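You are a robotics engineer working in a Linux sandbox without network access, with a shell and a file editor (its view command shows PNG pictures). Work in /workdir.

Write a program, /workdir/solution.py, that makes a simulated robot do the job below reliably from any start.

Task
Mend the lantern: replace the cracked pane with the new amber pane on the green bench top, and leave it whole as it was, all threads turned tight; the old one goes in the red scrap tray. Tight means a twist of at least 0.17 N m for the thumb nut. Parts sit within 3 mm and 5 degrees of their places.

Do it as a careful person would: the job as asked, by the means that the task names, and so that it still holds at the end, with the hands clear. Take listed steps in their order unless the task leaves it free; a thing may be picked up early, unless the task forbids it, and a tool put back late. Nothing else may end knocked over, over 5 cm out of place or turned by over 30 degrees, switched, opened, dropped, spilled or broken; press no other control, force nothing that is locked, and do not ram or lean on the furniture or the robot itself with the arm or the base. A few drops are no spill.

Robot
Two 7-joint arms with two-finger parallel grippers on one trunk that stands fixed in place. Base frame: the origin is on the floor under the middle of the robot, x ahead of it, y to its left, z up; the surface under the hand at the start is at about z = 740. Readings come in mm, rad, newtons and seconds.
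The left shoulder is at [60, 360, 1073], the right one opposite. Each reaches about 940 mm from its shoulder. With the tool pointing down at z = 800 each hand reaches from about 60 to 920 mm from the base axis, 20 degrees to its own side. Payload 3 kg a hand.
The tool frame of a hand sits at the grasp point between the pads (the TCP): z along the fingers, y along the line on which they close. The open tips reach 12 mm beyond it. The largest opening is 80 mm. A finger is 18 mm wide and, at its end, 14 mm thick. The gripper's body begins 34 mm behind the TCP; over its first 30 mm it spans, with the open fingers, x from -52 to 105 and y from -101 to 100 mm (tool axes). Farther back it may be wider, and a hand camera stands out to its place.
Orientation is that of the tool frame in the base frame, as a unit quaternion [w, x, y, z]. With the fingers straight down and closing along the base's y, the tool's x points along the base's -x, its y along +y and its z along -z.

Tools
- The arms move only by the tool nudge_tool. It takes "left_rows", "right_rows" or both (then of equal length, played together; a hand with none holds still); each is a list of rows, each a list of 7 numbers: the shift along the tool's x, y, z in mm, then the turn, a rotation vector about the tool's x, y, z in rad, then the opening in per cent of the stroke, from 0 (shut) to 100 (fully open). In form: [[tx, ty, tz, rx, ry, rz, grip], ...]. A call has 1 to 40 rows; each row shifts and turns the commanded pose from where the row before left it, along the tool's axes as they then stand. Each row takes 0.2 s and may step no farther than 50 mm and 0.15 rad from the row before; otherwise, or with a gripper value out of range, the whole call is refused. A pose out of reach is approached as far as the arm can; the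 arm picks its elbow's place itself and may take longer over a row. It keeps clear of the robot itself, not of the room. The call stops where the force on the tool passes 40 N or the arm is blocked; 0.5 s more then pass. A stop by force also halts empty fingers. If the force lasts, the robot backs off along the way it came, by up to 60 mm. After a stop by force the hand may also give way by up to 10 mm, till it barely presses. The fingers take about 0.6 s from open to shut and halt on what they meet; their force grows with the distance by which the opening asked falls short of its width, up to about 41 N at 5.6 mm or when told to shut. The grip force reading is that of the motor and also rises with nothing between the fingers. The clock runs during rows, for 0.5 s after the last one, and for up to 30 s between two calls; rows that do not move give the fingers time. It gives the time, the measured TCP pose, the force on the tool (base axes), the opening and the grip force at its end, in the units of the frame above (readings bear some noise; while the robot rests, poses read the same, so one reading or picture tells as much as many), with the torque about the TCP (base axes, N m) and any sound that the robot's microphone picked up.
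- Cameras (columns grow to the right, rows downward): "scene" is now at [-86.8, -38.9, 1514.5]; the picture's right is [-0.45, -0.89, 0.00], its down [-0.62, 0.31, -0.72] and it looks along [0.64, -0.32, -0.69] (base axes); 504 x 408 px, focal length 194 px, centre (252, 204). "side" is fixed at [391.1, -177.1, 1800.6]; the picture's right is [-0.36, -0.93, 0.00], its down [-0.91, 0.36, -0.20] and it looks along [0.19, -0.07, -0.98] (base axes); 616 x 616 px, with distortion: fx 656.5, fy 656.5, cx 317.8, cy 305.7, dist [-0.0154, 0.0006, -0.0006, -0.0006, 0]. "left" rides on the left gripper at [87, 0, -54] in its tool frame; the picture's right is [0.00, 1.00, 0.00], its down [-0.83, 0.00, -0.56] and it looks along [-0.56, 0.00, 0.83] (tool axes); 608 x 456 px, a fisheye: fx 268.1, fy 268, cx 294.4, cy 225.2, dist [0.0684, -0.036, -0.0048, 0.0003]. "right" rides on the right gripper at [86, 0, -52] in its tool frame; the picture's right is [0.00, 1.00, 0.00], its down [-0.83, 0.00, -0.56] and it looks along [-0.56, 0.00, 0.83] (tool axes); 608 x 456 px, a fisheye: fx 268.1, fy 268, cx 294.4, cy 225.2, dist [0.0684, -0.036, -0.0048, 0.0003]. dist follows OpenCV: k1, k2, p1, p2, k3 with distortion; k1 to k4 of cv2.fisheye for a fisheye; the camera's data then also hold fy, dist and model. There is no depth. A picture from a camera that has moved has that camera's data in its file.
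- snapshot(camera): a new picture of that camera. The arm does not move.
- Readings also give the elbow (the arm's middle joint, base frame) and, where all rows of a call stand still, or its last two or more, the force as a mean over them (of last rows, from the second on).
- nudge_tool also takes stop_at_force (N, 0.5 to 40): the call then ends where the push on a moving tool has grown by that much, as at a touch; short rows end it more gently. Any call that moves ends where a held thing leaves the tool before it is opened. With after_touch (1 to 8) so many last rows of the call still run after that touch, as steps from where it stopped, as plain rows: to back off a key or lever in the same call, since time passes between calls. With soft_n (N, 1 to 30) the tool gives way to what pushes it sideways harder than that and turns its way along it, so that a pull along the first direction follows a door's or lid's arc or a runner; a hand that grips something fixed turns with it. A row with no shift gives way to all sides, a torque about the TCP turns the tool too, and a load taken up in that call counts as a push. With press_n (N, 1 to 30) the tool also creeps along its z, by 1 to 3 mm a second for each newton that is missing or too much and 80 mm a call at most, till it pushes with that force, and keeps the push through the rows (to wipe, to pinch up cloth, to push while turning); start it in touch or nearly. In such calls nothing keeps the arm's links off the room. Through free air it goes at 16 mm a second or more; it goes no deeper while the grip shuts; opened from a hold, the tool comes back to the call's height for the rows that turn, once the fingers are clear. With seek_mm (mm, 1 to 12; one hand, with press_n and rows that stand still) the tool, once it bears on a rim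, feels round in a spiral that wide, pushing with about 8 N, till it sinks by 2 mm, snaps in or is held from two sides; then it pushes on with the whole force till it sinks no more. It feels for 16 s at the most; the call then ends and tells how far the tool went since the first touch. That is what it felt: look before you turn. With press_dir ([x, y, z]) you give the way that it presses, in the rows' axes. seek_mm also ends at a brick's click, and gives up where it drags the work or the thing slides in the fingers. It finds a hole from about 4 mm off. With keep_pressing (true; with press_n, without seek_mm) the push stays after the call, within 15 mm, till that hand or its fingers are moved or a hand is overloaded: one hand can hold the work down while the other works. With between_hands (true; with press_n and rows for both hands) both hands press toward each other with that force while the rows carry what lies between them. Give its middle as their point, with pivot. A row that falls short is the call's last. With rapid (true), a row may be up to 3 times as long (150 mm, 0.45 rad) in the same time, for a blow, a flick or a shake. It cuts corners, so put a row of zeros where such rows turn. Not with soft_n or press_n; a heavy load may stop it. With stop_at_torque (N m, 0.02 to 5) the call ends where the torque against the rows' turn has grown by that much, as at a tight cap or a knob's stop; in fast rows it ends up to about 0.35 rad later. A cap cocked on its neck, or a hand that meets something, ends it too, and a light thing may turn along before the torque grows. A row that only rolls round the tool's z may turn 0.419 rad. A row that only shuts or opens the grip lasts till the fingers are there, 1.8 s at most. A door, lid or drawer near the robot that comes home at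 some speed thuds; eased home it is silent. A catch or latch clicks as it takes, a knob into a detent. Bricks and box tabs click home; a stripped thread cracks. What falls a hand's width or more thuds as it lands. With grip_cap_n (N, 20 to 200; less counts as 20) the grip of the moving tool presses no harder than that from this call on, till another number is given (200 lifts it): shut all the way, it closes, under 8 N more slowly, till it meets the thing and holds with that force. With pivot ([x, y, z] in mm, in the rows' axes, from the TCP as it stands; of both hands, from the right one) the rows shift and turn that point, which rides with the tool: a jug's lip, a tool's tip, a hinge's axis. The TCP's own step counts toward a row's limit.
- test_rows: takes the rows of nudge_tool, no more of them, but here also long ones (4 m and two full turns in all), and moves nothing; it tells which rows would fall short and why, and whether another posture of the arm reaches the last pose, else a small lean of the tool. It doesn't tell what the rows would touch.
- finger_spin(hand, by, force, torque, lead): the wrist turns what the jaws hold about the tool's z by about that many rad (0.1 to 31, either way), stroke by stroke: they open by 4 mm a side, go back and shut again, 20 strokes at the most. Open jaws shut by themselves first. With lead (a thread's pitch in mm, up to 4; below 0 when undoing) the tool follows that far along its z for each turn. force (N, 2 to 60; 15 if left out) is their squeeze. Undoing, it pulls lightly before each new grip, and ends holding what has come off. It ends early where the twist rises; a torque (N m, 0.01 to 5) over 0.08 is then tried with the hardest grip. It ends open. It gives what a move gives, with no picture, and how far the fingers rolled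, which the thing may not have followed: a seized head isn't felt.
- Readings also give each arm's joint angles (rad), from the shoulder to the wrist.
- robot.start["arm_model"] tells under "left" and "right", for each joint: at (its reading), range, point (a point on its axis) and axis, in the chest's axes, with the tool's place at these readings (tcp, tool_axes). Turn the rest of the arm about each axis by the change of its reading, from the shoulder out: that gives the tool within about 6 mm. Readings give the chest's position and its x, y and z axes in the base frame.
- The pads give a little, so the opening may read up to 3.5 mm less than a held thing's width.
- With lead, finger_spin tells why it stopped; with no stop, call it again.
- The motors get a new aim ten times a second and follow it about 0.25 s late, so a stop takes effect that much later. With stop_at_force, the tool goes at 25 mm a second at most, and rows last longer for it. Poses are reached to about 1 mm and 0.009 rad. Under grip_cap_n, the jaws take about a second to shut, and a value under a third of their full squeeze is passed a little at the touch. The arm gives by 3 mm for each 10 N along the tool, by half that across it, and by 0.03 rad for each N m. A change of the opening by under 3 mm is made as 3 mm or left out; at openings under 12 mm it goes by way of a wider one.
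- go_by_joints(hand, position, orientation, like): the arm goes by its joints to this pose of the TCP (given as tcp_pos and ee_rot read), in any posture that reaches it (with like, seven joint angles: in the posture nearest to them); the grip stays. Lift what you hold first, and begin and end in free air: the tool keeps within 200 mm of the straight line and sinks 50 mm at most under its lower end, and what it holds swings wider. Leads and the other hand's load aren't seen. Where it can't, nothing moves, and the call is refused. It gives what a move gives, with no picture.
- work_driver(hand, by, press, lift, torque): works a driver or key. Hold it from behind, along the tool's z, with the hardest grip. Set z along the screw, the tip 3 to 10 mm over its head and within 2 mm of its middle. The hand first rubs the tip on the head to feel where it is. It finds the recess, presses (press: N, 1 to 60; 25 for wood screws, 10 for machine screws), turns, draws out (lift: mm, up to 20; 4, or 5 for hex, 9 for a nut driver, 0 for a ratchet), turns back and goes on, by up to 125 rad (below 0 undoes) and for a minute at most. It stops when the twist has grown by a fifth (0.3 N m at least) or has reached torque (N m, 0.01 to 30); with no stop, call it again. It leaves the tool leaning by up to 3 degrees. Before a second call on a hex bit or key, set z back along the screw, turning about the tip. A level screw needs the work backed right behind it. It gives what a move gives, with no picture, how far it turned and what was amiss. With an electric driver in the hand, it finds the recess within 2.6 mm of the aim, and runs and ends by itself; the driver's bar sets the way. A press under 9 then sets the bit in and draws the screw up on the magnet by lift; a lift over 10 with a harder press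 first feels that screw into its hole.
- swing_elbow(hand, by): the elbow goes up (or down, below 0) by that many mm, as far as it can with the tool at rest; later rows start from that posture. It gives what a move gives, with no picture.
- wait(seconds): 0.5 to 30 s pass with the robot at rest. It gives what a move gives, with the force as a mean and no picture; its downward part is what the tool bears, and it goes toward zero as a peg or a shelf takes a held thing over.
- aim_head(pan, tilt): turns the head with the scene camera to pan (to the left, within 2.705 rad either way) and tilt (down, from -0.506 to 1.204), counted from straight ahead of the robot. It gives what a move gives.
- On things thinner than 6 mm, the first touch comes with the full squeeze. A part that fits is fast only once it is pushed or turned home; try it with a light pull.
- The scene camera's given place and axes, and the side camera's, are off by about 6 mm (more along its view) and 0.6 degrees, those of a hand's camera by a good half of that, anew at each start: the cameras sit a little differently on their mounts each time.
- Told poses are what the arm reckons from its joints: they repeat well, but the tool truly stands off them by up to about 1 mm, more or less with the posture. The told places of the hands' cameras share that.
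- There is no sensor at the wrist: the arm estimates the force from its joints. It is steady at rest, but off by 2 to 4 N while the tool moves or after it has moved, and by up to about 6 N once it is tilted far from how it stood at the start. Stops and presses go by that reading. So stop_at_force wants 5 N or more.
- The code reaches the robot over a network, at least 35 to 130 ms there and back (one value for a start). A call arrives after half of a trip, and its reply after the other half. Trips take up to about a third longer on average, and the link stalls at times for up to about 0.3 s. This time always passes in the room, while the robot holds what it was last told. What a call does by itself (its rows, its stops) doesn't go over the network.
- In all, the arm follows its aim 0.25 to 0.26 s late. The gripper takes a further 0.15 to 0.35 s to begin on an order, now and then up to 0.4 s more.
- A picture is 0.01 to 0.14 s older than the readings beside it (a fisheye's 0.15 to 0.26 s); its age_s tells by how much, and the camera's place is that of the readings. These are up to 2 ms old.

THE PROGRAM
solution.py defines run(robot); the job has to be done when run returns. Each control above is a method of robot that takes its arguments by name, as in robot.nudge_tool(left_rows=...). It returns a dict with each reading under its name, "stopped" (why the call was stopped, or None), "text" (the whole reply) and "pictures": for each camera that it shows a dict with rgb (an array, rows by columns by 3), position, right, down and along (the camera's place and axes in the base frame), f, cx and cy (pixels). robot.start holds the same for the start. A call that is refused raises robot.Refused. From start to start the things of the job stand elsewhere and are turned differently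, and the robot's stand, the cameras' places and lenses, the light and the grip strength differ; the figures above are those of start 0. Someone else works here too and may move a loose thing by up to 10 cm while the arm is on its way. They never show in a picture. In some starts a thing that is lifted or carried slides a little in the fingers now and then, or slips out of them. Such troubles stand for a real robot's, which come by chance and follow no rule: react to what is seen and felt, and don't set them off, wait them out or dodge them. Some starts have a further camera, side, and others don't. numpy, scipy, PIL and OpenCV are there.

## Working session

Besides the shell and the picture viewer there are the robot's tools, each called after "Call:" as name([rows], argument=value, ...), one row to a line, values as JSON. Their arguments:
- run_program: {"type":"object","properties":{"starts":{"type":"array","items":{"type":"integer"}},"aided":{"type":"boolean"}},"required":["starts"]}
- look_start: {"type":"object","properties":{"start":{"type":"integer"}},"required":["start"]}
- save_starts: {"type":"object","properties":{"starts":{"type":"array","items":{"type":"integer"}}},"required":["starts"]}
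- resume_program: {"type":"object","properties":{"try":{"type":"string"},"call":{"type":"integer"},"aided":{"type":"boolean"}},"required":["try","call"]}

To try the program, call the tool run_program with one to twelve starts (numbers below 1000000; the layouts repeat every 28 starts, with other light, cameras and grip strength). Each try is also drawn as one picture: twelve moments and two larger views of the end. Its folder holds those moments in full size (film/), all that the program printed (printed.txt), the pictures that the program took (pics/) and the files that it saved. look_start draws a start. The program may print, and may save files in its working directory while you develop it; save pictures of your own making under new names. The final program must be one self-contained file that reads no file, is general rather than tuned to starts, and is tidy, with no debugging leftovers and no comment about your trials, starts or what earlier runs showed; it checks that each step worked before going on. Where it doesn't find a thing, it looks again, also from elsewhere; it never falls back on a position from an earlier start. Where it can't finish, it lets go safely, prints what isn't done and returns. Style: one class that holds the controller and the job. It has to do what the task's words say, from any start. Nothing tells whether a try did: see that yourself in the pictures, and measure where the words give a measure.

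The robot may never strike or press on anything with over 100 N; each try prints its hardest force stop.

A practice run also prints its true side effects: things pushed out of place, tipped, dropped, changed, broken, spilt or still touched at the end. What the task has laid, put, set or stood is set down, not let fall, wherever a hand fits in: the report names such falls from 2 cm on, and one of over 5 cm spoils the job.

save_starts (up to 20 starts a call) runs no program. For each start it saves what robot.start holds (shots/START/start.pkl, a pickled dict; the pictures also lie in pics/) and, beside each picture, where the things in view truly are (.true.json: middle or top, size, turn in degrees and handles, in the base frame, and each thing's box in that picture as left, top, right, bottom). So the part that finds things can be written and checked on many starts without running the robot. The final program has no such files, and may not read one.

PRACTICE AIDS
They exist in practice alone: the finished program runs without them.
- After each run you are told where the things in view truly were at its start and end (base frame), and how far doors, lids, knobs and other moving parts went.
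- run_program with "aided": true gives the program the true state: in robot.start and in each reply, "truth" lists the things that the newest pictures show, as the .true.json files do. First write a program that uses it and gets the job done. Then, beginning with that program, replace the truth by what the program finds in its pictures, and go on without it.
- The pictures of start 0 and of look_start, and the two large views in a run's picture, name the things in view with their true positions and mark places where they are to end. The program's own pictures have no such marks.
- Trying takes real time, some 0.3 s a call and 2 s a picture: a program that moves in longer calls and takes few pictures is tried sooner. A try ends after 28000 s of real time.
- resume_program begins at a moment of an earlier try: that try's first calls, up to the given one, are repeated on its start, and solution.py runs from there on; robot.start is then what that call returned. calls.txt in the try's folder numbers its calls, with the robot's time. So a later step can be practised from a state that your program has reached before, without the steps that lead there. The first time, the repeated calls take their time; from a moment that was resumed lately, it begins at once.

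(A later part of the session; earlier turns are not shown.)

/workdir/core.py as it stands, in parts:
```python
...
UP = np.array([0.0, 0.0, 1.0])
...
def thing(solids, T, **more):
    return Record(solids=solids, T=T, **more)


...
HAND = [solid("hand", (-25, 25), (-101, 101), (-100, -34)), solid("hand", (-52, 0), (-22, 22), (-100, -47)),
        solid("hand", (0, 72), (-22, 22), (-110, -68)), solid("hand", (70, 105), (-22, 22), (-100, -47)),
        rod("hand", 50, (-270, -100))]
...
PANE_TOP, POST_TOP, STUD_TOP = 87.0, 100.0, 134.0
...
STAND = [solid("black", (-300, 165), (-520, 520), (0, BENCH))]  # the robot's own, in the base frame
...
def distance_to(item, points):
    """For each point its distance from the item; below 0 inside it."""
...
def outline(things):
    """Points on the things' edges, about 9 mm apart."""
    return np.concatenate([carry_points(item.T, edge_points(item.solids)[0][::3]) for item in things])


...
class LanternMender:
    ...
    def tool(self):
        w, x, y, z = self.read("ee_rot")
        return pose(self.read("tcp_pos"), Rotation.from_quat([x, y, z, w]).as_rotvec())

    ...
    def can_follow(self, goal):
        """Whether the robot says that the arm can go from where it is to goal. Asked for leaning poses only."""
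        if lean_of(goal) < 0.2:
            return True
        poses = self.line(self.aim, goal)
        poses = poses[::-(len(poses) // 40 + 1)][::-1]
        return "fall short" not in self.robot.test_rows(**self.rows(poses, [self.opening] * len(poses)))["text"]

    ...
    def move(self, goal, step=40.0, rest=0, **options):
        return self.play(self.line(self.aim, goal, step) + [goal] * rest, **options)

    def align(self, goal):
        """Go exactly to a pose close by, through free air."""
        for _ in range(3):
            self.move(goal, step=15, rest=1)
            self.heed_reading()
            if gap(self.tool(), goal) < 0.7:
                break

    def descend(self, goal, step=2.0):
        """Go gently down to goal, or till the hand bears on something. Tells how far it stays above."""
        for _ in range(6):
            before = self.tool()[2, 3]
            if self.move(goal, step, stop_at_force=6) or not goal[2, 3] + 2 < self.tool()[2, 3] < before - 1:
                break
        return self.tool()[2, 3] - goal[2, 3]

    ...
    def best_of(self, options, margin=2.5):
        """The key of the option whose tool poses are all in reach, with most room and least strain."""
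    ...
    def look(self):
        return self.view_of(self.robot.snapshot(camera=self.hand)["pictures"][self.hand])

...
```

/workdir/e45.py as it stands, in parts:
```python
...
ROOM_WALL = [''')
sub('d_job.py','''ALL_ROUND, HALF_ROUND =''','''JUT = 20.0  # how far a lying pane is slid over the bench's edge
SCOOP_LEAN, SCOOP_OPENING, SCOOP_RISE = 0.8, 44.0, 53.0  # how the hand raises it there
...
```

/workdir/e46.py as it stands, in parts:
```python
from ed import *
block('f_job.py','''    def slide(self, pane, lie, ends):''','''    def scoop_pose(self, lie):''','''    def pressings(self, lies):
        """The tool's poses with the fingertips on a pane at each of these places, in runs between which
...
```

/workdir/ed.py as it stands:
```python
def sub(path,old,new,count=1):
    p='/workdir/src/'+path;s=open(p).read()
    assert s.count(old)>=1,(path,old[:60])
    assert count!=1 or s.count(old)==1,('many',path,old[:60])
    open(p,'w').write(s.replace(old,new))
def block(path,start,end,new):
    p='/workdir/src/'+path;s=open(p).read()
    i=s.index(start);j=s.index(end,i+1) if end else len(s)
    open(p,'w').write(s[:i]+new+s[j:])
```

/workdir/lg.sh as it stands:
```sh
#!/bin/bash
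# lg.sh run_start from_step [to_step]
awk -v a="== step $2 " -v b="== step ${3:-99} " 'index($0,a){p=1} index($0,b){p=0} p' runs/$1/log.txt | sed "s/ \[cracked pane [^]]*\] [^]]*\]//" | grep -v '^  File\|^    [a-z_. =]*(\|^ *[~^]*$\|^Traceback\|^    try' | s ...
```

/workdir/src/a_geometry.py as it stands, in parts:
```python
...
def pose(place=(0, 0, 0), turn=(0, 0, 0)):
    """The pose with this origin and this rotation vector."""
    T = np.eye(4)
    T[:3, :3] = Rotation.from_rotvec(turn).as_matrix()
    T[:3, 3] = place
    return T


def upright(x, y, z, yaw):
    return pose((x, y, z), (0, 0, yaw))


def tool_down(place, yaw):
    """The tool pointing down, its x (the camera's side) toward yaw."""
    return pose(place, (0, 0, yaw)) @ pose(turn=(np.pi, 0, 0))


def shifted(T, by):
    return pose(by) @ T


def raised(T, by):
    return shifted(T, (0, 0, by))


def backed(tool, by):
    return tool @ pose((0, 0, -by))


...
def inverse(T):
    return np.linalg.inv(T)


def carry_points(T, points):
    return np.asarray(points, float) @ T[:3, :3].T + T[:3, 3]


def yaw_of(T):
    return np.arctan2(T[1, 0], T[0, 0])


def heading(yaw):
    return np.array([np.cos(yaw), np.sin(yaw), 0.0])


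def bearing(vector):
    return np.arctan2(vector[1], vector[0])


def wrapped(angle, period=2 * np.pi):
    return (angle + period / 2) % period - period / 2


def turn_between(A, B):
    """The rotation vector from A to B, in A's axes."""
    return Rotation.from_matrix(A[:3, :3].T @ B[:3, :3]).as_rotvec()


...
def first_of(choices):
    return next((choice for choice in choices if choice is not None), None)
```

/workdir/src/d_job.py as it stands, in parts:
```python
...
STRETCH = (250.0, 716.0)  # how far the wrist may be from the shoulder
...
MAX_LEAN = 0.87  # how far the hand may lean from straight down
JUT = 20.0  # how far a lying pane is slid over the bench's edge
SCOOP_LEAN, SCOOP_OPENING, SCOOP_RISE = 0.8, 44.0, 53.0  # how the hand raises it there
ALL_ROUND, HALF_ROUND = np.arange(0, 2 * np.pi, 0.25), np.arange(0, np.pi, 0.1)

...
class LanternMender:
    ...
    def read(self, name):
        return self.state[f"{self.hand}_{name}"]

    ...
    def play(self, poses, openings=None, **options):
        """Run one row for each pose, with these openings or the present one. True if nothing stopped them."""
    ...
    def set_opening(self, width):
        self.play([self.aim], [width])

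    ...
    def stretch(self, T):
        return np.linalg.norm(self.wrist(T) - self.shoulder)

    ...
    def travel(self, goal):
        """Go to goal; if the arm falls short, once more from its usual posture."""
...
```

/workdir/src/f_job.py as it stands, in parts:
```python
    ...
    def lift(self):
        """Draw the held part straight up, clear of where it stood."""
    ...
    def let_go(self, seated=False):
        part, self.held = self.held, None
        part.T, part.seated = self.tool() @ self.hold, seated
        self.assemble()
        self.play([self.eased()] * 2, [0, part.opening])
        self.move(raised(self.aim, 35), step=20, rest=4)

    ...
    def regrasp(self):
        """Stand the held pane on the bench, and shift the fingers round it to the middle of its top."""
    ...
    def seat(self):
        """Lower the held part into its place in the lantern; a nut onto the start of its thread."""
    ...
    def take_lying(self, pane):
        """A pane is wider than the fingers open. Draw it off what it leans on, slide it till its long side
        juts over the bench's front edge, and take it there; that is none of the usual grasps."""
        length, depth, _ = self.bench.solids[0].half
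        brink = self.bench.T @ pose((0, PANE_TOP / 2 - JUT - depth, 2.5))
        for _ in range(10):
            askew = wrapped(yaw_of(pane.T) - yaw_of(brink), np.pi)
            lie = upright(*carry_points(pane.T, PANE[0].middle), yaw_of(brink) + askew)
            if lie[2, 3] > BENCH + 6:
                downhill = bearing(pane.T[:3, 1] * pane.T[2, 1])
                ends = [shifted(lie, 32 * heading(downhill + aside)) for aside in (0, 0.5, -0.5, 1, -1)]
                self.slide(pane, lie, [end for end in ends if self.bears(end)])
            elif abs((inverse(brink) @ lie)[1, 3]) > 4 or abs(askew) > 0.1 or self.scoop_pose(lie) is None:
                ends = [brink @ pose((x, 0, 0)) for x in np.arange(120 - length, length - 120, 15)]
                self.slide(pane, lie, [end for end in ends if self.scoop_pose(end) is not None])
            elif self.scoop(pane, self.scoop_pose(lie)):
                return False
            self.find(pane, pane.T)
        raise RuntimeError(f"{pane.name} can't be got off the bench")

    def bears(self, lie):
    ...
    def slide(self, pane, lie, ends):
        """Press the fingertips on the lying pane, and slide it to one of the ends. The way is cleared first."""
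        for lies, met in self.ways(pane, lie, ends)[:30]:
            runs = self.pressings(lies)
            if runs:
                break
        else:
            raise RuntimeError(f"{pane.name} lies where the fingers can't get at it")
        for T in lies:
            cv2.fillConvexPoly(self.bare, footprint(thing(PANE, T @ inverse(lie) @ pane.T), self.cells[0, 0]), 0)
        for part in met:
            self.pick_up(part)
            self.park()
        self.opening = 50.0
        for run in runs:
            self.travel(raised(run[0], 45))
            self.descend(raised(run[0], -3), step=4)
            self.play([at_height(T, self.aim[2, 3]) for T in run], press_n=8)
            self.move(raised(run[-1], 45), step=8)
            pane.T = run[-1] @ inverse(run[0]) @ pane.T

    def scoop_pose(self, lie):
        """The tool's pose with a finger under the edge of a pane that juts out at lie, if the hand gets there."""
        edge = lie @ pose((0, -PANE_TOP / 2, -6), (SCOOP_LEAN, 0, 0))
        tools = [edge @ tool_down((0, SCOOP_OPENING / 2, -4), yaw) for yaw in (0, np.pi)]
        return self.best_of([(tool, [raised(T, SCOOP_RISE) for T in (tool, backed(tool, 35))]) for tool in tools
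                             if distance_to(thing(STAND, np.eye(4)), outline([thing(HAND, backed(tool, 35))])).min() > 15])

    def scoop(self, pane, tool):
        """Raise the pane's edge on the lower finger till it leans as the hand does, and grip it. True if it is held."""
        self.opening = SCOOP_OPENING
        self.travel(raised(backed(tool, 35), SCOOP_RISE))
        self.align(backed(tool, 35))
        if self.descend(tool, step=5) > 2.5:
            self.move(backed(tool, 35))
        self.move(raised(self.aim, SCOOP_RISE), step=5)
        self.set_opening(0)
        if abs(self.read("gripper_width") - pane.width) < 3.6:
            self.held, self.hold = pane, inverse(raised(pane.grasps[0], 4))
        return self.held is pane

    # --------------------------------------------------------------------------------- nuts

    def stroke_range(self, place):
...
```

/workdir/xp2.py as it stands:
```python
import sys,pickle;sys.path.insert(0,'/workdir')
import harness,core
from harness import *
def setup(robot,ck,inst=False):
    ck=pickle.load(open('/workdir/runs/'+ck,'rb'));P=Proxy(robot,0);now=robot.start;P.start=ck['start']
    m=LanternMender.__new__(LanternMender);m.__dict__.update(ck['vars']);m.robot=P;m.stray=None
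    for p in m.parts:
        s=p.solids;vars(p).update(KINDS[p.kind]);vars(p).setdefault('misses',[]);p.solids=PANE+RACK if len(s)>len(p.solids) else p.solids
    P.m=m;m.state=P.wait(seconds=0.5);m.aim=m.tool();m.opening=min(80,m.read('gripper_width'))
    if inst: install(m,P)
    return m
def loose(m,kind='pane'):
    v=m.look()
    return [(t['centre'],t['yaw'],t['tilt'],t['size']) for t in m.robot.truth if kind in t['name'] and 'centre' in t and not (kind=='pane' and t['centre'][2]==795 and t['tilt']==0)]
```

```bash
cd /workdir && cat my/t72.txt; cat > lz.sh <<'E'
#!/bin/bash
# compact log of a recovery: skips the calls of find
W=${W:-150} ./lg.sh $1 ${2:-6} ${3:-99} | sed 's/ q7 .*E\[[^]]*\]//' | awk '/> find/{f=1} /MADE|EXC|^ > [^f]/{f=0} !f' | grep -v "snap\|test every\|fit white\|sits \|SITS"
E
chmod +x lz.sh; ./lz.sh 098_start320
```

```text
4 left [-105.6 -185.9] ['+', '+', '+', '+', '+', '+'] 3.6
8 left [-288.4   -8.8] ['X', 'r', 'X', 'r', 'X', 'r'] 3.7
9 left [-202.3   -8.2] ['r', 'r', 'r', 'r', 'r', 'r'] 4.1
10 left [-345.1  -21.2] ['r', 'r', 'r', 'r', 'r', 'r'] 6.8
11 left [  -5.7 -236.2] ['n', '+', '+', '+', '+', '+'] 2.3
12 left [  45.3 -190.9] ['X', 'n', 'n', 'n', 'n', 'n'] 5.9
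13 left [ -65.1 -220.6] ['+', '+', '+', '+', '+', '+'] 2.6
17 left [-122.4 -155.7] ['+', '+', '+', '+', '+', '+'] 3.2
18 left [ -83.7 -144.5] ['+', '+', '+', '+', '+', 'n'] 4.9
24 left [-111.7 -212.1] ['+', '+', '+', '+', '+', '+'] 3.0
26 left [ -26.9 -222. ] ['+', '+', '+', '+', '+', '+'] 2.3
[40, 7, 15, 4]
== step 6 put in the new pane call 185 t 421 real 0 cpu 0
 > fetch the new pane
 > take_lying the new pane
 > slide the new pane  
  #186 [430] 37  p[605.0, 74.2, 814.6] F[0.6, 0.5, 0.7] Mz-0.29 w50.2
  #187 [433] 13 SF p[604.5, 74.4, 764.6] F[-2.7, -0.6, 1.0] Mz-0.29 w50.2
  #188 [435] 5 {'press_n': 8} p[573.0, 78.1, 757.4] F[1.6, -1.4, 4.3] Mz-0.19 w50.2
  #189 [437] 8  p[572.5, 78.3, 813.7] F[-0.6, 0.4, 1.5] Mz-0.4 w50.2
    MADE pane 4 [592.2, 75.7, 741.5] 51 tilt90 seated0 best n/a TRUE [([592.0, 76.0, 742.0], 51.0, 90), ([731.0, 27.0, 746.0], -26.0, 90)]
 > slide the new pane  
  #264 [498] 21  p[592.2, 74.9, 800.3] F[-0.6, 1.5, 1.1] Mz-0.25 w50.2
  #265 [501] 12 SF p[592.2, 74.6, 757.5] F[-0.8, -0.8, 1.9] Mz-0.38 w50.2 row 12: for
  #266 [502] 2 SF p[592.2, 75.0, 757.5] F[-0.3, -0.3, 1.8] Mz-0.4 w50.2 row 2: force
  #267 [505] 13 {'press_n': 8} p[578.4, 73.4, 757.5] F[2.4, -2.9, 8.2] Mz-0.21 w50.2 q7 -0.689 Q[1.18, 0.83, -0.66, 1.96, 0.85, 0.65] E[213, 123, 1237
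  #268 [507] 6  p[576.1, 73.1, 800.6] F[1.4, 1.0, 1.4] Mz-0.18 w50.2
  #269 [511] 16  p[576.7, 73.4, 801.1] F[-1.1, 0.2, 0.5] Mz-0.11 w50.2
  #270 [514] 12 SF p[576.3, 73.3, 757.4] F[-0.9, -1.2, 2.6] Mz-0.14 w50.2 row 12: fo
  #271 [515] 2 SF p[576.4, 73.2, 757.4] F[-0.9, 0.2, 2.6] Mz-0.16 w50.2 row 2: force
  #272 [520] 18 {'press_n': 8} p[554.7, 70.1, 757.2] F[0.0, -0.2, 9.1] Mz-0.37 w50.2
  #273 [521] 6  p[553.4, 70.1, 801.4] F[-1.0, -1.5, 1.5] Mz-0.09 w50.2
  #274 [530] 39  p[553.7, 70.2, 801.7] F[-0.9, -0.8, -0.6] Mz-0.2 w50.2
  #275 [533] 12 SF p[554.2, 69.6, 757.4] F[-1.6, -2.1, 1.8] Mz-0.17 w50.2 row 12: f
  #276 [535] 1 SF p[554.2, 69.4, 757.5] F[0.8, -1.2, 2.3] Mz-0.22 w50.2 row 1: force
  #277 [537] 8 {'press_n': 8} p[544.8, 68.5, 757.3] F[1.3, -2.9, 7.2] Mz-0.23 w50.2
  #278 [539] 6  p[544.3, 69.5, 801.3] F[-0.5, -0.5, 2.2] Mz-0.02 w50.2
    MADE pane 4 [541.7, 69.3, 740.8] 118 tilt90 seated0 best n/a TRUE [([542.0, 70.0, 742.0], 118.0, 90), ([731.0, 27.0, 746.0], -26.0, 90)]
 > slide the new pane  
  #353 [596] 7  p[541.9, 69.3, 800.4] F[0.0, -2.1, 0.0] Mz-0.24 w50.2
  #354 [599] 13 SF p[541.5, 68.9, 757.7] F[0.3, -0.9, 1.4] Mz-0.15 w50.2 row 13: for
  #355 [600] 2 SF p[541.9, 69.0, 757.6] F[0.1, -0.9, 1.3] Mz-0.2 w50.2 row 2: force
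  #356 [602] 8 {'press_n': 8} p[545.1, 67.8, 757.4] F[1.7, 0.0, 7.7] Mz-0.42 w50.2
  #357 [604] 6  p[544.2, 68.8, 801.2] F[0.6, -1.2, 0.3] Mz-0.36 w50.2
    MADE pane 4 [544.4, 67.7, 741.0] 134 tilt90 seated0 best n/a TRUE [([545.0, 68.0, 742.0], 134.0, 90), ([731.0, 27.0, 746.0], -26.0, 90)]
 > scoop the new pane 
  #378 [658] 29  p[508.3, 32.9, 825.7] F[-3.4, -0.5, -0.8] Mz-0.35 w43.9
  #379 [659] 5  p[507.4, 33.0, 772.2] F[-2.4, -1.6, 1.4] Mz-0.29 w43.9
  #380 [661] 8 SF p[526.4, 49.8, 747.6] F[-2.1, -1.6, -1.0] Mz-0.1 w43.9
  #381 [664] 11  p[526.7, 49.9, 801.2] F[-1.3, -0.1, -0.1] Mz-0.34 w43.9
  #382 [667] 1  p[526.7, 49.9, 801.1] F[-2.3, -1.3, -0.9] Mz-0.27 w0.0
 < scoop False
    MADE pane 4 [552.6, 75.9, 741.0] -46 tilt90 seated0 best n/a TRUE [([553.0, 76.0, 742.0], 134.0, 90), ([731.0, 27.0, 746.0], -26.0, 90)]
 > slide the new pane  
  #457 [721] 10  p[552.8, 76.2, 801.1] F[-0.3, 0.1, 2.5] Mz-0.13 w50.2
  #458 [724] 13 SF p[553.2, 75.5, 757.4] F[-0.2, -0.4, 2.0] Mz-0.34 w50.2 row 13: force
  #459 [725] 2 SF p[552.9, 75.8, 757.3] F[1.5, -0.8, 0.1] Mz-0.31 w50.2 row 2: force
  #460 [727] 3 {'press_n': 8} p[546.3, 68.5, 757.3] F[1.8, 1.0, 10.2] Mz-0.47 w50.5
  #461 [728] 6  p[543.8, 68.7, 800.5] F[1.6, -1.0, 2.5] Mz-0.13 w50.2
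    MADE pane 4 [545.4, 68.2, 740.9] 135 tilt90 seated0 best n/a TRUE [([546.0, 69.0, 742.0], 135.0, 90), ([731.0, 27.0, 746.0], -26.0, 90)]
 > scoop the new pane 
  #482 [781] 29  p[509.7, 32.5, 825.2] F[-1.8, 0.2, 0.7] Mz-0.27 w44.2
  #483 [783] 5  p[508.9, 32.3, 772.1] F[-1.2, 1.0, 1.1] Mz-0.35 w44.2
  #484 [784] 2  p[509.0, 32.3, 772.3] F[-1.2, 1.0, 1.1] Mz-0.35 w44.2
  #485 [785] 2  p[509.8, 32.6, 772.5] F[-2.2, -0.3, 0.4] Mz-0.26 w44.2
  #486 [787] 8 SF p[527.8, 51.2, 748.0] F[-2.6, -3.0, -0.3] Mz-0.07 w44.2
  #487 [790] 11  p[527.5, 50.6, 800.9] F[-1.7, -0.5, -0.6] Mz-0.24 w44.2
  #488 [792] 1  p[527.5, 50.4, 801.1] F[-1.7, -0.5, -0.6] Mz-0.26 w0.0
 < scoop False
    MADE pane 4 [553.1, 76.0, 741.5] 135 tilt90 seated0 best n/a TRUE [([553.0, 76.0, 742.0], 135.0, 90), ([731.0, 27.0, 746.0], -26.0, 90)]
 > slide the new pane  
  #563 [845] 10  p[553.0, 75.5, 801.3] F[-0.5, -1.8, 2.1] Mz-0.42 w50.2
  #564 [849] 13 SF p[553.3, 75.6, 757.5] F[1.7, -0.5, 2.2] Mz-0.24 w50.2 row 13: for
  #565 [850] 2 SF p[552.9, 75.5, 757.5] F[-0.4, -1.2, 1.5] Mz-0.26 w50.2 row 2: forc
  #566 [851] 3 {'press_n': 8} p[545.8, 68.6, 757.3] F[1.4, -0.5, 6.1] Mz-0.34 w49.8
  #567 [853] 6  p[544.5, 69.1, 801.7] F[-1.2, -2.5, 3.2] Mz-0.21 w50.2
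    MADE pane 4 [545.7, 68.4, 741.1] 135 tilt90 seated0 best n/a TRUE [([546.0, 69.0, 742.0], 135.0, 90), ([731.0, 27.0, 746.0], -26.0, 90)]
 > scoop the new pane 
  #588 [907] 29  p[510.1, 32.8, 825.8] F[-2.3, -1.8, 2.1] Mz-0.18 w43.9
  #589 [908] 5  p[510.1, 32.7, 771.9] F[-4.6, -0.5, 0.9] Mz-0.51 w43.9
  #590 [910] 7 SF p[527.7, 50.1, 747.6] F[-3.5, 0.5, 0.4] Mz-0.37 w43.9
  #591 [913] 11  p[527.6, 50.6, 801.5] F[-2.8, 0.4, -1.8] Mz-0.18 w43.9
  #592 [915] 1  p[527.7, 50.5, 801.4] F[-2.8, 0.3, -1.8] Mz-0.18 w0.0
 < scoop False
    MADE pane 4 [552.9, 75.6, 741.2] 135 tilt90 seated0 best n/a TRUE [([553.0, 76.0, 742.0], 135.0, 90), ([731.0, 27.0, 746.0], -26.0, 90)]
 > slide the new pane  
  #667 [968] 10  p[552.4, 74.9, 800.6] F[0.0, -0.9, 2.1] Mz-0.28 w50.5
  #668 [972] 12 SF p[552.8, 74.7, 757.4] F[1.0, 0.6, 1.7] Mz-0.3 w50.5 row 12: force
  #669 [973] 2 SF p[553.0, 74.8, 757.3] F[-0.8, -1.5, 1.4] Mz-0.39 w50.5 row 2: force
  #670 [974] 3 {'press_n': 8} p[545.6, 68.9, 757.3] F[1.1, 1.0, 5.7] Mz-0.31 w50.5
  #671 [976] 6  p[544.4, 69.0, 802.1] F[0.4, 1.1, 1.7] Mz-0.35 w50.5
    MADE pane 4 [545.7, 69.4, 741.0] 135 tilt90 seated0 best n/a TRUE [([546.0, 70.0, 742.0], 135.0, 90), ([731.0, 27.0, 746.0], -26.0, 90)]
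 > scoop the new pane 
  #692 [1029] 29  p[510.1, 33.7, 824.7] F[-3.4, -0.3, 1.1] Mz-0.26 w44.6
  #693 [1031] 5  p[510.4, 33.8, 772.6] F[-1.7, 1.4, 2.3] Mz-0.32 w44.6
  #694 [1033] 7 SF p[528.2, 51.6, 748.1] F[-2.5, 0.5, 1.1] Mz-0.39 w44.6
  #695 [1036] 11  p[527.4, 51.3, 801.9] F[-3.0, -0.7, -0.3] Mz-0.29 w44.6
  #696 [1038] 1  p[527.4, 51.2, 801.8] F[-3.1, -0.6, -0.3] Mz-0.31 w0.0
 < scoop False
    MADE pane 4 [552.2, 75.6, 741.3] 135 tilt90 seated0 best n/a TRUE [([552.0, 76.0, 742.0], 135.0, 90), ([731.0, 27.0, 746.0], -26.0, 90)]
EXC RuntimeError("the new pane can't be got off the bench") put_on fetch pick_up take_lying
 > give_up
  #713 [1083] 2 {'stop_at_force': 10} p[579.3, 64.6, 954.5] F[-2.2, -0.7, 0.3] Mz-0.4 w0.0 q7 -2.866 Q[0.35, 0.28, 0.18, 2.02, -0.07, 0.84] E[211, 290
  #714 [1090] 35  p[351.4, 330.1, 1119.4] F[-1.4, -0.8, 0.8] Mz-0.11 w79.9
== end call 714 t 1090 real 518 cpu 87
```

```bash
cd /workdir && sed -n '376,382p' runs/098_start320/calls.txt; cat > x10.py <<'E'
import sys;sys.path.insert(0,'/workdir')
from xp2 import *
def tr(m):
    m.look();t=[t for t in m.robot.truth if t['name']=='amber pane' and t['centre'][1]<150]
    if not t: return None
    t=t[0];return round((t['centre'][0]+t['centre'][1])*.7071,1),t['centre'][2],t['tilt'],t['yaw']
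def lie_true(m):
    m.look();t=[t for t in m.robot.truth if t['name']=='amber pane' and t['centre'][1]<150][0]
    yb=yaw_of(m.bench.T);return upright(*t['centre'][:2],742.5,yb+wrapped(np.radians(t['yaw'])-yb,np.pi))
def entry(m,lie,lean,w,deep,below):
    edge = lie @ pose((0, -PANE_TOP / 2, -2.5-below), (lean, 0, 0))
    return min([edge @ tool_down((0, w / 2, -deep), yaw) for yaw in (0, np.pi)],key=lambda T:np.linalg.norm(turn_between(T,m.tool())))
E
cat > solution.py <<'E'
import sys;sys.path.insert(0,'/workdir')
from x10 import *
def run(robot):
    m=setup(robot,'093_start320/ck6.pkl');m.opening=44
    lie=lie_true(m);print(tr(m))
    T=entry(m,lie,0.8,44,8,3);m.align(backed(T,35));m.descend(T,step=5);print('in',tr(m),m.tool()[:3,3])
    for i in range(10):
        m.move(raised(m.aim,2.5));print(i,tr(m),m.tool()[2,3])
E
```

```text
376 650.8 s test_rows
377 650.9 s test_rows
378 657.5 s nudge_tool
379 659.2 s nudge_tool
380 661.4 s nudge_tool
381 664.2 s nudge_tool
382 666.6 s nudge_tool
```

Call:
resume_program(try="098_start320", call=378, aided=true)

```text
start 320: the program ran to its end; ended at 673 s after 26 calls; force stops 0; side effects: ln pane4 is still touched; picture: runs/099_start320/film.png
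truly, at the start (base frame, mm): white lantern middle [594.0, 235.0, 807.0], turned -45.0 degrees; amber pane middle [557.0, 272.0, 795.0], turned 45.0 degrees; amber pane middle [630.0, 198.0, 795.0], turned 45.0 degrees; amber pane middle [866.0, 81.0, 791.0], turned -45.0 degrees; lantern frame middle [594.0, 235.0, 847.0], turned -45.0 degrees; lantern roof middle [594.0, 235.0, 878.0], turned -45.0 degrees; thumb nut middle [520.0, 235.0, 871.0], turned -45.0 degrees; thumb nut middle [667.0, 235.0, 871.0], turned -45.0 degrees; cracked pane middle [557.0, 198.0, 795.0], turned -45.0 degrees; red scrap tray top [733.0, 30.0, 744.0], turned -41.0 degrees; red scrap tray middle [733.0, 30.0, 752.0], turned -41.0 degrees; leaflet middle [679.0, 485.0, 885.0], turned -59.0 degrees
truly, at the end (base frame, mm): white lantern middle [593.0, 235.0, 807.0], turned -44.0 degrees; amber pane middle [630.0, 272.0, 795.0], turned -44.0 degrees; amber pane middle [556.0, 270.0, 795.0], turned 46.0 degrees; amber pane middle [631.0, 198.0, 795.0], turned 46.0 degrees; amber pane middle [545.0, 68.0, 752.0], turned 133.0 degrees; lantern frame middle [458.0, 498.0, 747.0], turned 45.0 degrees; lantern roof middle [409.0, 307.0, 764.0], turned -45.0 degrees; thumb nut middle [538.0, 370.0, 751.0], turned 50.0 degrees; thumb nut middle [506.0, 130.0, 751.0], turned 147.0 degrees; cracked pane middle [731.0, 27.0, 746.0], turned -26.0 degrees; red scrap tray top [731.0, 27.0, 744.0], turned -41.0 degrees; red scrap tray middle [731.0, 27.0, 752.0], turned -41.0 degrees
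(433.5, 742.0, 90, 134.0)
in (433.5, 742.0, 90, 134.0) [528.9  52.2 746.9]
0 (433.5, 742.0, 90, 134.0) 749.3
1 (433.5, 742.0, 90, 134.0) 751.2
2 (433.5, 743.0, 91, 134.0) 753.8
3 (433.5, 745.0, 93, 134.0) 757.1
4 (433.5, 746.0, 95, 134.0) 758.9
5 (434.2, 748.0, 97, 133.0) 761.9
6 (433.5, 748.0, 98, 133.0) 764.0
7 (434.2, 750.0, 100, 134.0) 766.5
8 (434.2, 751.0, 102, 134.0) 769.8
9 (433.5, 752.0, 103, 133.0) 771.3
```

```bash
cd /workdir && cat > e47.py <<'E'
from ed import *
sub('d_job.py','''JUT = 20.0  # how far a lying pane is slid over the bench's edge
SCOOP_LEAN, SCOOP_OPENING, SCOOP_RISE = 0.8, 44.0, 53.0  # how the hand raises it there
''','''JUT = 23.0  # how far a lying pane is slid over the bench's edge
SCOOP_LEAN, SCOOP_OPENING = 0.8, 44.0  # how the hand goes round it there
''')
block('f_job.py','''    def scoop_pose(self, lie):''','''    # --------------------------------------------------------------------------------- nuts
''','''    def scoop_pose(self, lie):
        """The tool's pose with a finger under the edge of a pane that juts out at lie, if the hand gets there."""
        edge, stand = lie @ pose((0, -PANE_TOP / 2, -5), (SCOOP_LEAN, 0, 0)), thing(STAND, np.eye(4))
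        tools = [edge @ tool_down((0, SCOOP_OPENING / 2, -8), yaw) for yaw in (0, np.pi)]
        return self.best_of([(tool, [raised(T, 55) for T in (tool, backed(tool, 35))]) for tool in tools
                             if distance_to(stand, outline([thing(HAND, backed(tool, 35))])).min() > 15])

    def scoop(self, pane, tool):
        """Swing the pane up about its far edge on the lower finger, till it leans as the hand does, and grip it."""
        self.opening, inward = SCOOP_OPENING, heading(bearing(tool[:3, 2]))
        self.travel(raised(backed(tool, 35), 55))
        self.align(backed(tool, 35))
        if self.descend(tool, step=5) > 2.5:
            self.move(backed(tool, 35))
        arc = [(1 - np.cos(angle)) * inward + np.sin(angle) * UP for angle in np.linspace(0.05, 0.6, 12)]
        self.play([shifted(self.aim, (PANE_TOP + 5) * step) for step in arc])
        self.set_opening(0)
        if abs(self.read("gripper_width") - pane.width) < 3.6:
            self.held, self.hold = pane, inverse(pane.grasps[0])

''')
sub('f_job.py','''            elif self.scoop(pane, self.scoop_pose(lie)):
                return False
            self.find''','''            else:
                self.scoop(pane, self.scoop_pose(lie))
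            if self.held:
                return False
            self.find''')
sub('f_job.py','self.opening = 50.0','self.opening = 58.0')
E
python e47.py && ./build.sh; cat > solution.py <<'E'
import sys;sys.path.insert(0,'/workdir')
from x10 import *
def run(robot):
    m=setup(robot,'093_start320/ck6.pkl',True);m.opening=44;p=m.new_pane
    lie=lie_true(m);print(tr(m));p.T=lie@pose((0,43.5,0),(np.pi/2,0,0))
    m.scoop(p,m.scoop_pose(lie));print(tr(m),m.read('gripper_width'),m.read('contact_force'))
    m.lift();print(tr(m))
    m.regrasp();m.seat();m.let_go(seated=True)
E
```

```text
(no output)
```

Call:
resume_program(try="098_start320", call=378, aided=true)

```text
start 320: the program ran to its end; ended at 703 s after 30 calls; force stops 0; side effects: none; picture: runs/100_start320/film.png
truly, at the start (base frame, mm): white lantern middle [594.0, 235.0, 807.0], turned -45.0 degrees; amber pane middle [557.0, 272.0, 795.0], turned 45.0 degrees; amber pane middle [630.0, 198.0, 795.0], turned 45.0 degrees; amber pane middle [866.0, 81.0, 791.0], turned -45.0 degrees; lantern frame middle [594.0, 235.0, 847.0], turned -45.0 degrees; lantern roof middle [594.0, 235.0, 878.0], turned -45.0 degrees; thumb nut middle [520.0, 235.0, 871.0], turned -45.0 degrees; thumb nut middle [667.0, 235.0, 871.0], turned -45.0 degrees; cracked pane middle [557.0, 198.0, 795.0], turned -45.0 degrees; red scrap tray top [733.0, 30.0, 744.0], turned -41.0 degrees; red scrap tray middle [733.0, 30.0, 752.0], turned -41.0 degrees; leaflet middle [679.0, 485.0, 885.0], turned -59.0 degrees
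truly, at the end (base frame, mm): white lantern middle [593.0, 235.0, 807.0], turned -44.0 degrees; amber pane middle [630.0, 272.0, 795.0], turned -44.0 degrees; amber pane middle [556.0, 270.0, 795.0], turned 46.0 degrees; amber pane middle [631.0, 198.0, 795.0], turned 46.0 degrees; amber pane middle [556.0, 198.0, 795.0], turned 136.0 degrees; lantern frame middle [458.0, 498.0, 747.0], turned 45.0 degrees; lantern roof middle [409.0, 307.0, 764.0], turned -45.0 degrees; thumb nut middle [538.0, 370.0, 751.0], turned 50.0 degrees; thumb nut middle [506.0, 130.0, 751.0], turned 147.0 degrees; cracked pane middle [731.0, 27.0, 746.0], turned -26.0 degrees; red scrap tray top [731.0, 27.0, 744.0], turned -41.0 degrees; red scrap tray middle [731.0, 27.0, 752.0], turned -41.0 degrees; leaflet middle [679.0, 485.0, 885.0], turned -59.0 degrees
(433.5, 742.0, 90, 134.0)
(460.3, 770.0, 132, 134.0) 4.3 [-2.1, 0.4, 1.2]
(459.6, 805.0, 133, 134.0)
```

```bash
cd /workdir && cat runs/100_start320/log.txt | sed 's/ q7 .*E\[[^]]*\]//' | grep -v "test every" | cut -c1-150
```

```text
  #1 [659] wait {'seconds': 0.5} p[508.0, 33.0, 825.7] F[-3.4, -0.5, -0.8] Mz-0.34 w43.9
  #2 snap [amber pane [545.0, 68.0, 742.0] yaw134.0 tilt90] [cracked pane [731.0, 27.0, 746.0] yaw-26.0 tilt90]
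  #3 snap [amber pane [545.0, 68.0, 742.0] yaw134.0 tilt90] [cracked pane [731.0, 27.0, 746.0] yaw-26.0 tilt90]
 > scoop the new pane 
  #6 [661] 5  p[510.7, 35.1, 826.7] F[-3.1, -1.2, 2.1] Mz-0.22 w43.9
  #7 [662] 5  p[510.9, 35.1, 772.4] F[-4.0, -1.9, 2.0] Mz-0.26 w43.9
  #8 [665] 8 {'stop_at_force': 6} p[529.5, 51.8, 748.3] F[-4.6, -1.0, 0.0] Mz-0.28 w43.9
  #9 [668] 12  p[540.8, 63.5, 799.2] F[-1.3, -0.5, 0.9] Mz-0.36 w43.9
  #10 [670] 1  p[540.7, 63.5, 799.6] F[-2.1, 0.4, 1.2] Mz-0.41 w4.3
    HELD off [ 5.04  5.75 -4.87] tilt 132 46
  #11 snap
 > lift
  #12 [671] 5  p[541.1, 63.8, 835.5] F[-3.0, -2.1, 0.3] Mz-0.29 w4.0
    HELD off [ 4.74  4.52 -5.64] tilt 133 46
  #13 snap
 > regrasp
  #14 [676] 14  p[570.1, 82.9, 849.1] F[0.0, -1.1, 0.4] Mz-0.23 w4.0
    HELD off [ 0.1   0.13 -9.6 ] tilt 180 0
  #15 snap
 > check_hold 
    hold [ 0. -0. 79.] [0.0, 0.0, 0.0]
  #16 [678] 5 {'stop_at_force': 6} p[570.1, 82.9, 828.2] F[0.1, 1.4, 0.4] Mz-0.13 w4.0 row 5: force
  #17 [679] 7 {'stop_at_force': 6} p[570.1, 83.0, 828.2] F[-1.3, 1.2, 0.8] Mz-0.12 w4.0 row 3: force
  #18 [680] 1  p[570.1, 83.0, 828.2] F[-1.3, 1.3, 0.3] Mz-0.13 w12.2
  #19 [682] 4  p[570.2, 82.9, 818.5] F[-1.0, -1.0, 1.2] Mz-0.22 w12.2
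  #20 [684] 4  p[570.2, 82.9, 818.6] F[-0.9, -0.9, 1.2] Mz-0.21 w4.6
  #21 snap
    pane_shift 0.0 true [ 0.08  0.02 43.  ]
 > lift
  #22 [685] 5  p[569.9, 82.9, 854.6] F[-1.0, -2.7, 1.2] Mz-0.4 w4.6
 > seat
  #23 [688] 12  p[556.2, 197.5, 970.5] F[-0.6, -0.2, -0.1] Mz-0.37 w4.6
  #24 snap
 > check_hold 
    hold [ 0.  -0.  78.6] [0.0, -0.0, 0.0]
    fit white lantern 1v share 0.83 n504 (593.2,234.3,740.0 yaw135.9 tilt0.0) moved[-0.17 -0.26  0.  ] err[ 0.23 -0.68  0.  ] -0.1 tilt0
  #25 [690] 3  p[556.6, 197.5, 946.6] F[-0.7, -2.4, 0.0] Mz0.02 w4.6
 > lower  
  #26 [694] 18 {'stop_at_force': 6} p[556.6, 197.8, 912.2] F[0.2, -1.7, 1.8] Mz-0.29 w4.6
  #27 [698] 16 {'stop_at_force': 6} p[557.0, 197.4, 835.9] F[-2.4, -0.6, 3.0] Mz-0.17 w4.6
  #28 [699] 4 {'stop_at_force': 6} p[557.2, 197.6, 830.7] F[-0.2, -0.9, 5.7] Mz-0.12 w4.6
 < lower True
 > let_go
  #29 [701] 2  p[556.4, 197.2, 830.5] F[-1.9, -0.2, 1.5] Mz-0.1 w21.4
  #30 [702] 6  p[556.5, 197.5, 865.7] F[-1.6, -1.3, 1.6] Mz-0.17 w21.4
```

```bash
cd /workdir && cat >> x10.py <<'E'
def depth(m):
    m.look();t=[t for t in m.robot.truth if t['name']=='amber pane' and t['centre'][1]<150][0]
    a=np.radians(abs(t['tilt']-90));n=heading(np.pi/4);e=np.array(t['centre'])-43.5*(np.cos(a)*n-np.sin(a)*UP)
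    return 'edge in tool',carry_points(inverse(m.tool()),e).round(1),'deg',t['tilt']-90,'foot',round(float((np.array(t['centre'])@n)+43.5*np.cos(a)),1)
E
cat > solution.py <<'E'
import sys;sys.path.insert(0,'/workdir')
from x10 import *
def run(robot):
    m=setup(robot,'093_start320/ck6.pkl');m.opening=44;p=m.new_pane
    lie=lie_true(m);p.T=lie@pose((0,43.5,0),(np.pi/2,0,0));tool=m.scoop_pose(lie);inward=heading(bearing(tool[:3,2]))
    m.align(backed(tool,35));m.descend(tool,step=5);print('in',*depth(m));a0=m.aim
    arc = [(1 - np.cos(angle)) * inward + np.sin(angle) * UP for angle in np.linspace(0.05, 0.6, 12)]
    for k in range(0,12,3):
        m.play([shifted(a0,92*s) for s in arc[k:k+3]]);print(k,*depth(m))
    for w in (34,24,14,0):
        m.set_opening(w);print(w,*depth(m))
E
```

```text
(no output)
```

Call:
resume_program(try="098_start320", call=378, aided=true)

```text
start 320: the program ran to its end; ended at 674 s after 23 calls; force stops 0; side effects: ln pane4 is still touched; picture: runs/101_start320/film.png
truly, at the start (base frame, mm): white lantern middle [594.0, 235.0, 807.0], turned -45.0 degrees; amber pane middle [557.0, 272.0, 795.0], turned 45.0 degrees; amber pane middle [630.0, 198.0, 795.0], turned 45.0 degrees; amber pane middle [866.0, 81.0, 791.0], turned -45.0 degrees; lantern frame middle [594.0, 235.0, 847.0], turned -45.0 degrees; lantern roof middle [594.0, 235.0, 878.0], turned -45.0 degrees; thumb nut middle [520.0, 235.0, 871.0], turned -45.0 degrees; thumb nut middle [667.0, 235.0, 871.0], turned -45.0 degrees; cracked pane middle [557.0, 198.0, 795.0], turned -45.0 degrees; red scrap tray top [733.0, 30.0, 744.0], turned -41.0 degrees; red scrap tray middle [733.0, 30.0, 752.0], turned -41.0 degrees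; leaflet middle [679.0, 485.0, 885.0], turned -59.0 degrees
truly, at the end (base frame, mm): white lantern middle [593.0, 235.0, 807.0], turned -44.0 degrees; amber pane middle [630.0, 272.0, 795.0], turned -44.0 degrees; amber pane middle [556.0, 270.0, 795.0], turned 46.0 degrees; amber pane middle [631.0, 198.0, 795.0], turned 46.0 degrees; amber pane middle [570.0, 93.0, 767.0], turned 134.0 degrees; lantern frame middle [458.0, 498.0, 747.0], turned 45.0 degrees; lantern roof middle [409.0, 307.0, 764.0], turned -45.0 degrees; thumb nut middle [538.0, 370.0, 751.0], turned 50.0 degrees; thumb nut middle [506.0, 130.0, 751.0], turned 147.0 degrees; cracked pane middle [731.0, 27.0, 746.0], turned -26.0 degrees; red scrap tray top [731.0, 27.0, 744.0], turned -41.0 degrees; red scrap tray middle [731.0, 27.0, 752.0], turned -41.0 degrees; leaflet middle [679.0, 485.0, 885.0], turned -59.0 degrees
in edge in tool [ -0.5 -18.9 -11.4] deg 0 foot 477.0
0 edge in tool [  0.2 -20.9  -8.2] deg 6 foot 477.4
3 edge in tool [  0.6 -20.5  -2.9] deg 13 foot 483.6
6 edge in tool [  0.2 -20.1  -1. ] deg 22 foot 485.8
9 edge in tool [  0.6 -19.8   0.4] deg 30 foot 488.8
34 edge in tool [  0.  -14.1   3.7] deg 31 foot 494.8
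24 edge in tool [ 0.8 -9.4  5.1] deg 33 foot 497.5
14 edge in tool [ 0.2 -4.5  7.8] deg 34 foot 502.0
0 edge in tool [ 0.3 -0.4  9. ] deg 36 foot 504.0
```

```bash
cd /workdir && cat > solution.py <<'E'
import sys;sys.path.insert(0,'/workdir')
from x10 import *
def run(robot):
    m=setup(robot,'093_start320/ck6.pkl');m.opening=30;p=m.new_pane
    lie=lie_true(m);p.T=lie@pose((0,43.5,0),(np.pi/2,0,0))
    for out in (0,50,100):
      for lean in (1.1,1.25,1.4):
        print(out,lean,[ (dx,''.join('+' if m.can_follow(entry(m,lie@pose((dx,-out,0)),lean,30,4,3)@pose(turn=(0,0,r))) else '-' for r in (0,np.pi))) for dx in (-300,-200,-100,0,100,200)])
    tool=entry(m,lie,1.25,30,4,2.5)
    m.move(backed(tool,35));m.align(backed(tool,35));m.descend(tool,step=5);print('in',*depth(m),m.read('joint angles'),m.read('elbow'))
    m.move(raised(m.aim,20),step=3);print('up',*depth(m))
    m.set_opening(0);print(*depth(m),m.read('gripper_width'),m.read('contact_force'))
E
```

```text
(no output)
```

Call:
resume_program(try="098_start320", call=378, aided=true)

```text
start 320: the program ran to its end; ended at 681 s after 118 calls; force stops 0; side effects: ln pane4 is still touched; picture: runs/102_start320/film.png
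truly, at the start (base frame, mm): white lantern middle [594.0, 235.0, 807.0], turned -45.0 degrees; amber pane middle [557.0, 272.0, 795.0], turned 45.0 degrees; amber pane middle [630.0, 198.0, 795.0], turned 45.0 degrees; amber pane middle [866.0, 81.0, 791.0], turned -45.0 degrees; lantern frame middle [594.0, 235.0, 847.0], turned -45.0 degrees; lantern roof middle [594.0, 235.0, 878.0], turned -45.0 degrees; thumb nut middle [520.0, 235.0, 871.0], turned -45.0 degrees; thumb nut middle [667.0, 235.0, 871.0], turned -45.0 degrees; cracked pane middle [557.0, 198.0, 795.0], turned -45.0 degrees; red scrap tray top [733.0, 30.0, 744.0], turned -41.0 degrees; red scrap tray middle [733.0, 30.0, 752.0], turned -41.0 degrees; leaflet middle [679.0, 485.0, 885.0], turned -59.0 degrees
truly, at the end (base frame, mm): white lantern middle [593.0, 235.0, 807.0], turned -44.0 degrees; amber pane middle [630.0, 272.0, 795.0], turned -44.0 degrees; amber pane middle [556.0, 270.0, 795.0], turned 46.0 degrees; amber pane middle [631.0, 198.0, 795.0], turned 46.0 degrees; amber pane middle [547.0, 71.0, 757.0], turned 134.0 degrees; lantern frame middle [458.0, 498.0, 747.0], turned 45.0 degrees; lantern roof middle [409.0, 307.0, 764.0], turned -45.0 degrees; thumb nut middle [538.0, 370.0, 751.0], turned 50.0 degrees; thumb nut middle [506.0, 130.0, 751.0], turned 147.0 degrees; cracked pane middle [731.0, 27.0, 746.0], turned -26.0 degrees; red scrap tray top [731.0, 27.0, 744.0], turned -41.0 degrees; red scrap tray middle [731.0, 27.0, 752.0], turned -41.0 degrees
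0 1.1 [(-300, '++'), (-200, '++'), (-100, '++'), (0, '++'), (100, '++'), (200, '++')]
0 1.25 [(-300, '++'), (-200, '++'), (-100, '++'), (0, '++'), (100, '++'), (200, '++')]
0 1.4 [(-300, '++'), (-200, '++'), (-100, '++'), (0, '++'), (100, '++'), (200, '++')]
50 1.1 [(-300, '+-'), (-200, '++'), (-100, '++'), (0, '++'), (100, '++'), (200, '++')]
50 1.25 [(-300, '+-'), (-200, '++'), (-100, '++'), (0, '++'), (100, '++'), (200, '++')]
50 1.4 [(-300, '--'), (-200, '++'), (-100, '++'), (0, '++'), (100, '++'), (200, '--')]
100 1.1 [(-300, '--'), (-200, '++'), (-100, '++'), (0, '++'), (100, '++'), (200, '++')]
100 1.25 [(-300, '--'), (-200, '++'), (-100, '++'), (0, '++'), (100, '++'), (200, '--')]
100 1.4 [(-300, '--'), (-200, '++'), (-100, '++'), (0, '++'), (100, '++'), (200, '--')]
in edge in tool [ -0.6 -10.7  -4.8] deg 0 foot 477.0 [1.403, 0.96, -0.518, 1.916, -0.981, 1.007, 1.049] [149.9, 71.2, 1196.1]
up edge in tool [ -0.1 -12.3  -2.6] deg 11 foot 476.9
edge in tool [-0.   0.6 -2.3] deg 19 foot 478.1 4.3 [-3.4, -1.2, 0.8]
```

```bash
cd /workdir && cat > e48.py <<'E'
from ed import *
sub('d_job.py','''SCOOP_LEAN, SCOOP_OPENING = 0.8, 44.0''','''SCOOP_LEAN, SCOOP_OPENING = 1.25, 30.0''')
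block('f_job.py','''    def scoop_pose(self, lie):''','''    # --------------------------------------------------------------------------------- nuts
''','''    def scoop_pose(self, lie):
        """The tool's pose round the edge of a pane that juts out at lie, if the hand gets there."""
        edge, stand = lie @ pose((0, -PANE_TOP / 2, -6), (SCOOP_LEAN, 0, 0)), thing(STAND, np.eye(4))
        tools = [edge @ tool_down((0, SCOOP_OPENING / 2, -6), yaw) for yaw in (0, np.pi)]
        return first_of(tool for tool in sorted(tools, key=self.strain)
                        if distance_to(stand, outline([thing(HAND, backed(tool, 35))])).min() > 40
                        and self.stretch(backed(tool, 35)) < STRETCH[1] - 10 and self.can_follow(backed(tool, 35)))

    def scoop(self, pane, tool):
        """Raise the pane's edge on the lower finger, till it leans as the hand does, and grip it."""
        self.opening, hover = SCOOP_OPENING, raised(backed(tool, 35), 110)
        self.travel(hover)
        self.align(backed(tool, 35))
        self.descend(tool, step=5)
        self.move(raised(self.aim, 21), step=3)
        self.set_opening(0)
        if abs(self.read("gripper_width") - pane.width) < 3.6:
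            self.held, self.hold = pane, inverse(pane.grasps[0])
        else:
            self.move(hover)

''')
E
python e48.py && ./build.sh; pkill -f t72.py;  (timeout 900 python t72.py > my/t72.txt 2>&1 &) ; ./rs.sh 083_start291 6 6
```

```text
== step 6 put in the new pane call 152 t 342 real 405 cpu 25
```

Call:
resume_program(try="083_start291", call=191, aided=true)

```text
start 291: the program ran to its end; ended at 507 s after 60 calls; force stops 0; side effects: none; picture: runs/103_start291/film.png
truly, at the start (base frame, mm): white lantern middle [668.0, 91.0, 807.0], turned -89.0 degrees; amber pane middle [666.0, 143.0, 795.0], turned 1.0 degrees; amber pane middle [669.0, 39.0, 795.0], turned 1.0 degrees; amber pane middle [866.0, 11.0, 791.0], turned -45.0 degrees; lantern frame middle [668.0, 91.0, 847.0], turned -89.0 degrees; lantern roof middle [668.0, 91.0, 878.0], turned -89.0 degrees; thumb nut middle [614.0, 142.0, 871.0], turned -89.0 degrees; thumb nut middle [721.0, 40.0, 871.0], turned -89.0 degrees; cracked pane middle [615.0, 90.0, 795.0], turned -89.0 degrees; red scrap tray top [778.0, -99.0, 744.0], turned -45.0 degrees; leaflet middle [697.0, 407.0, 885.0], turned -52.0 degrees; red scrap tray middle [778.0, -99.0, 752.0], turned -45.0 degrees
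truly, at the end (base frame, mm): white lantern middle [666.0, 91.0, 807.0], turned -88.0 degrees; amber pane middle [719.0, 93.0, 795.0], turned -88.0 degrees; amber pane middle [665.0, 143.0, 795.0], turned 2.0 degrees; amber pane middle [668.0, 39.0, 795.0], turned 2.0 degrees; amber pane middle [550.0, 50.0, 760.0], turned -19.0 degrees; lantern frame middle [483.0, 355.0, 747.0], turned -90.0 degrees; lantern roof middle [500.0, 179.0, 764.0], turned -90.0 degrees; thumb nut middle [627.0, 227.0, 751.0], turned -11.0 degrees; thumb nut middle [531.0, 66.0, 751.0], turned 92.0 degrees; cracked pane middle [777.0, -100.0, 746.0], turned -75.0 degrees; red scrap tray top [778.0, -99.0, 744.0], turned -45.0 degrees; leaflet middle [697.0, 407.0, 885.0], turned -52.0 degrees
Stopped: the new pane lies where the fingers can't get round it. Not done: put in the new pane.
```

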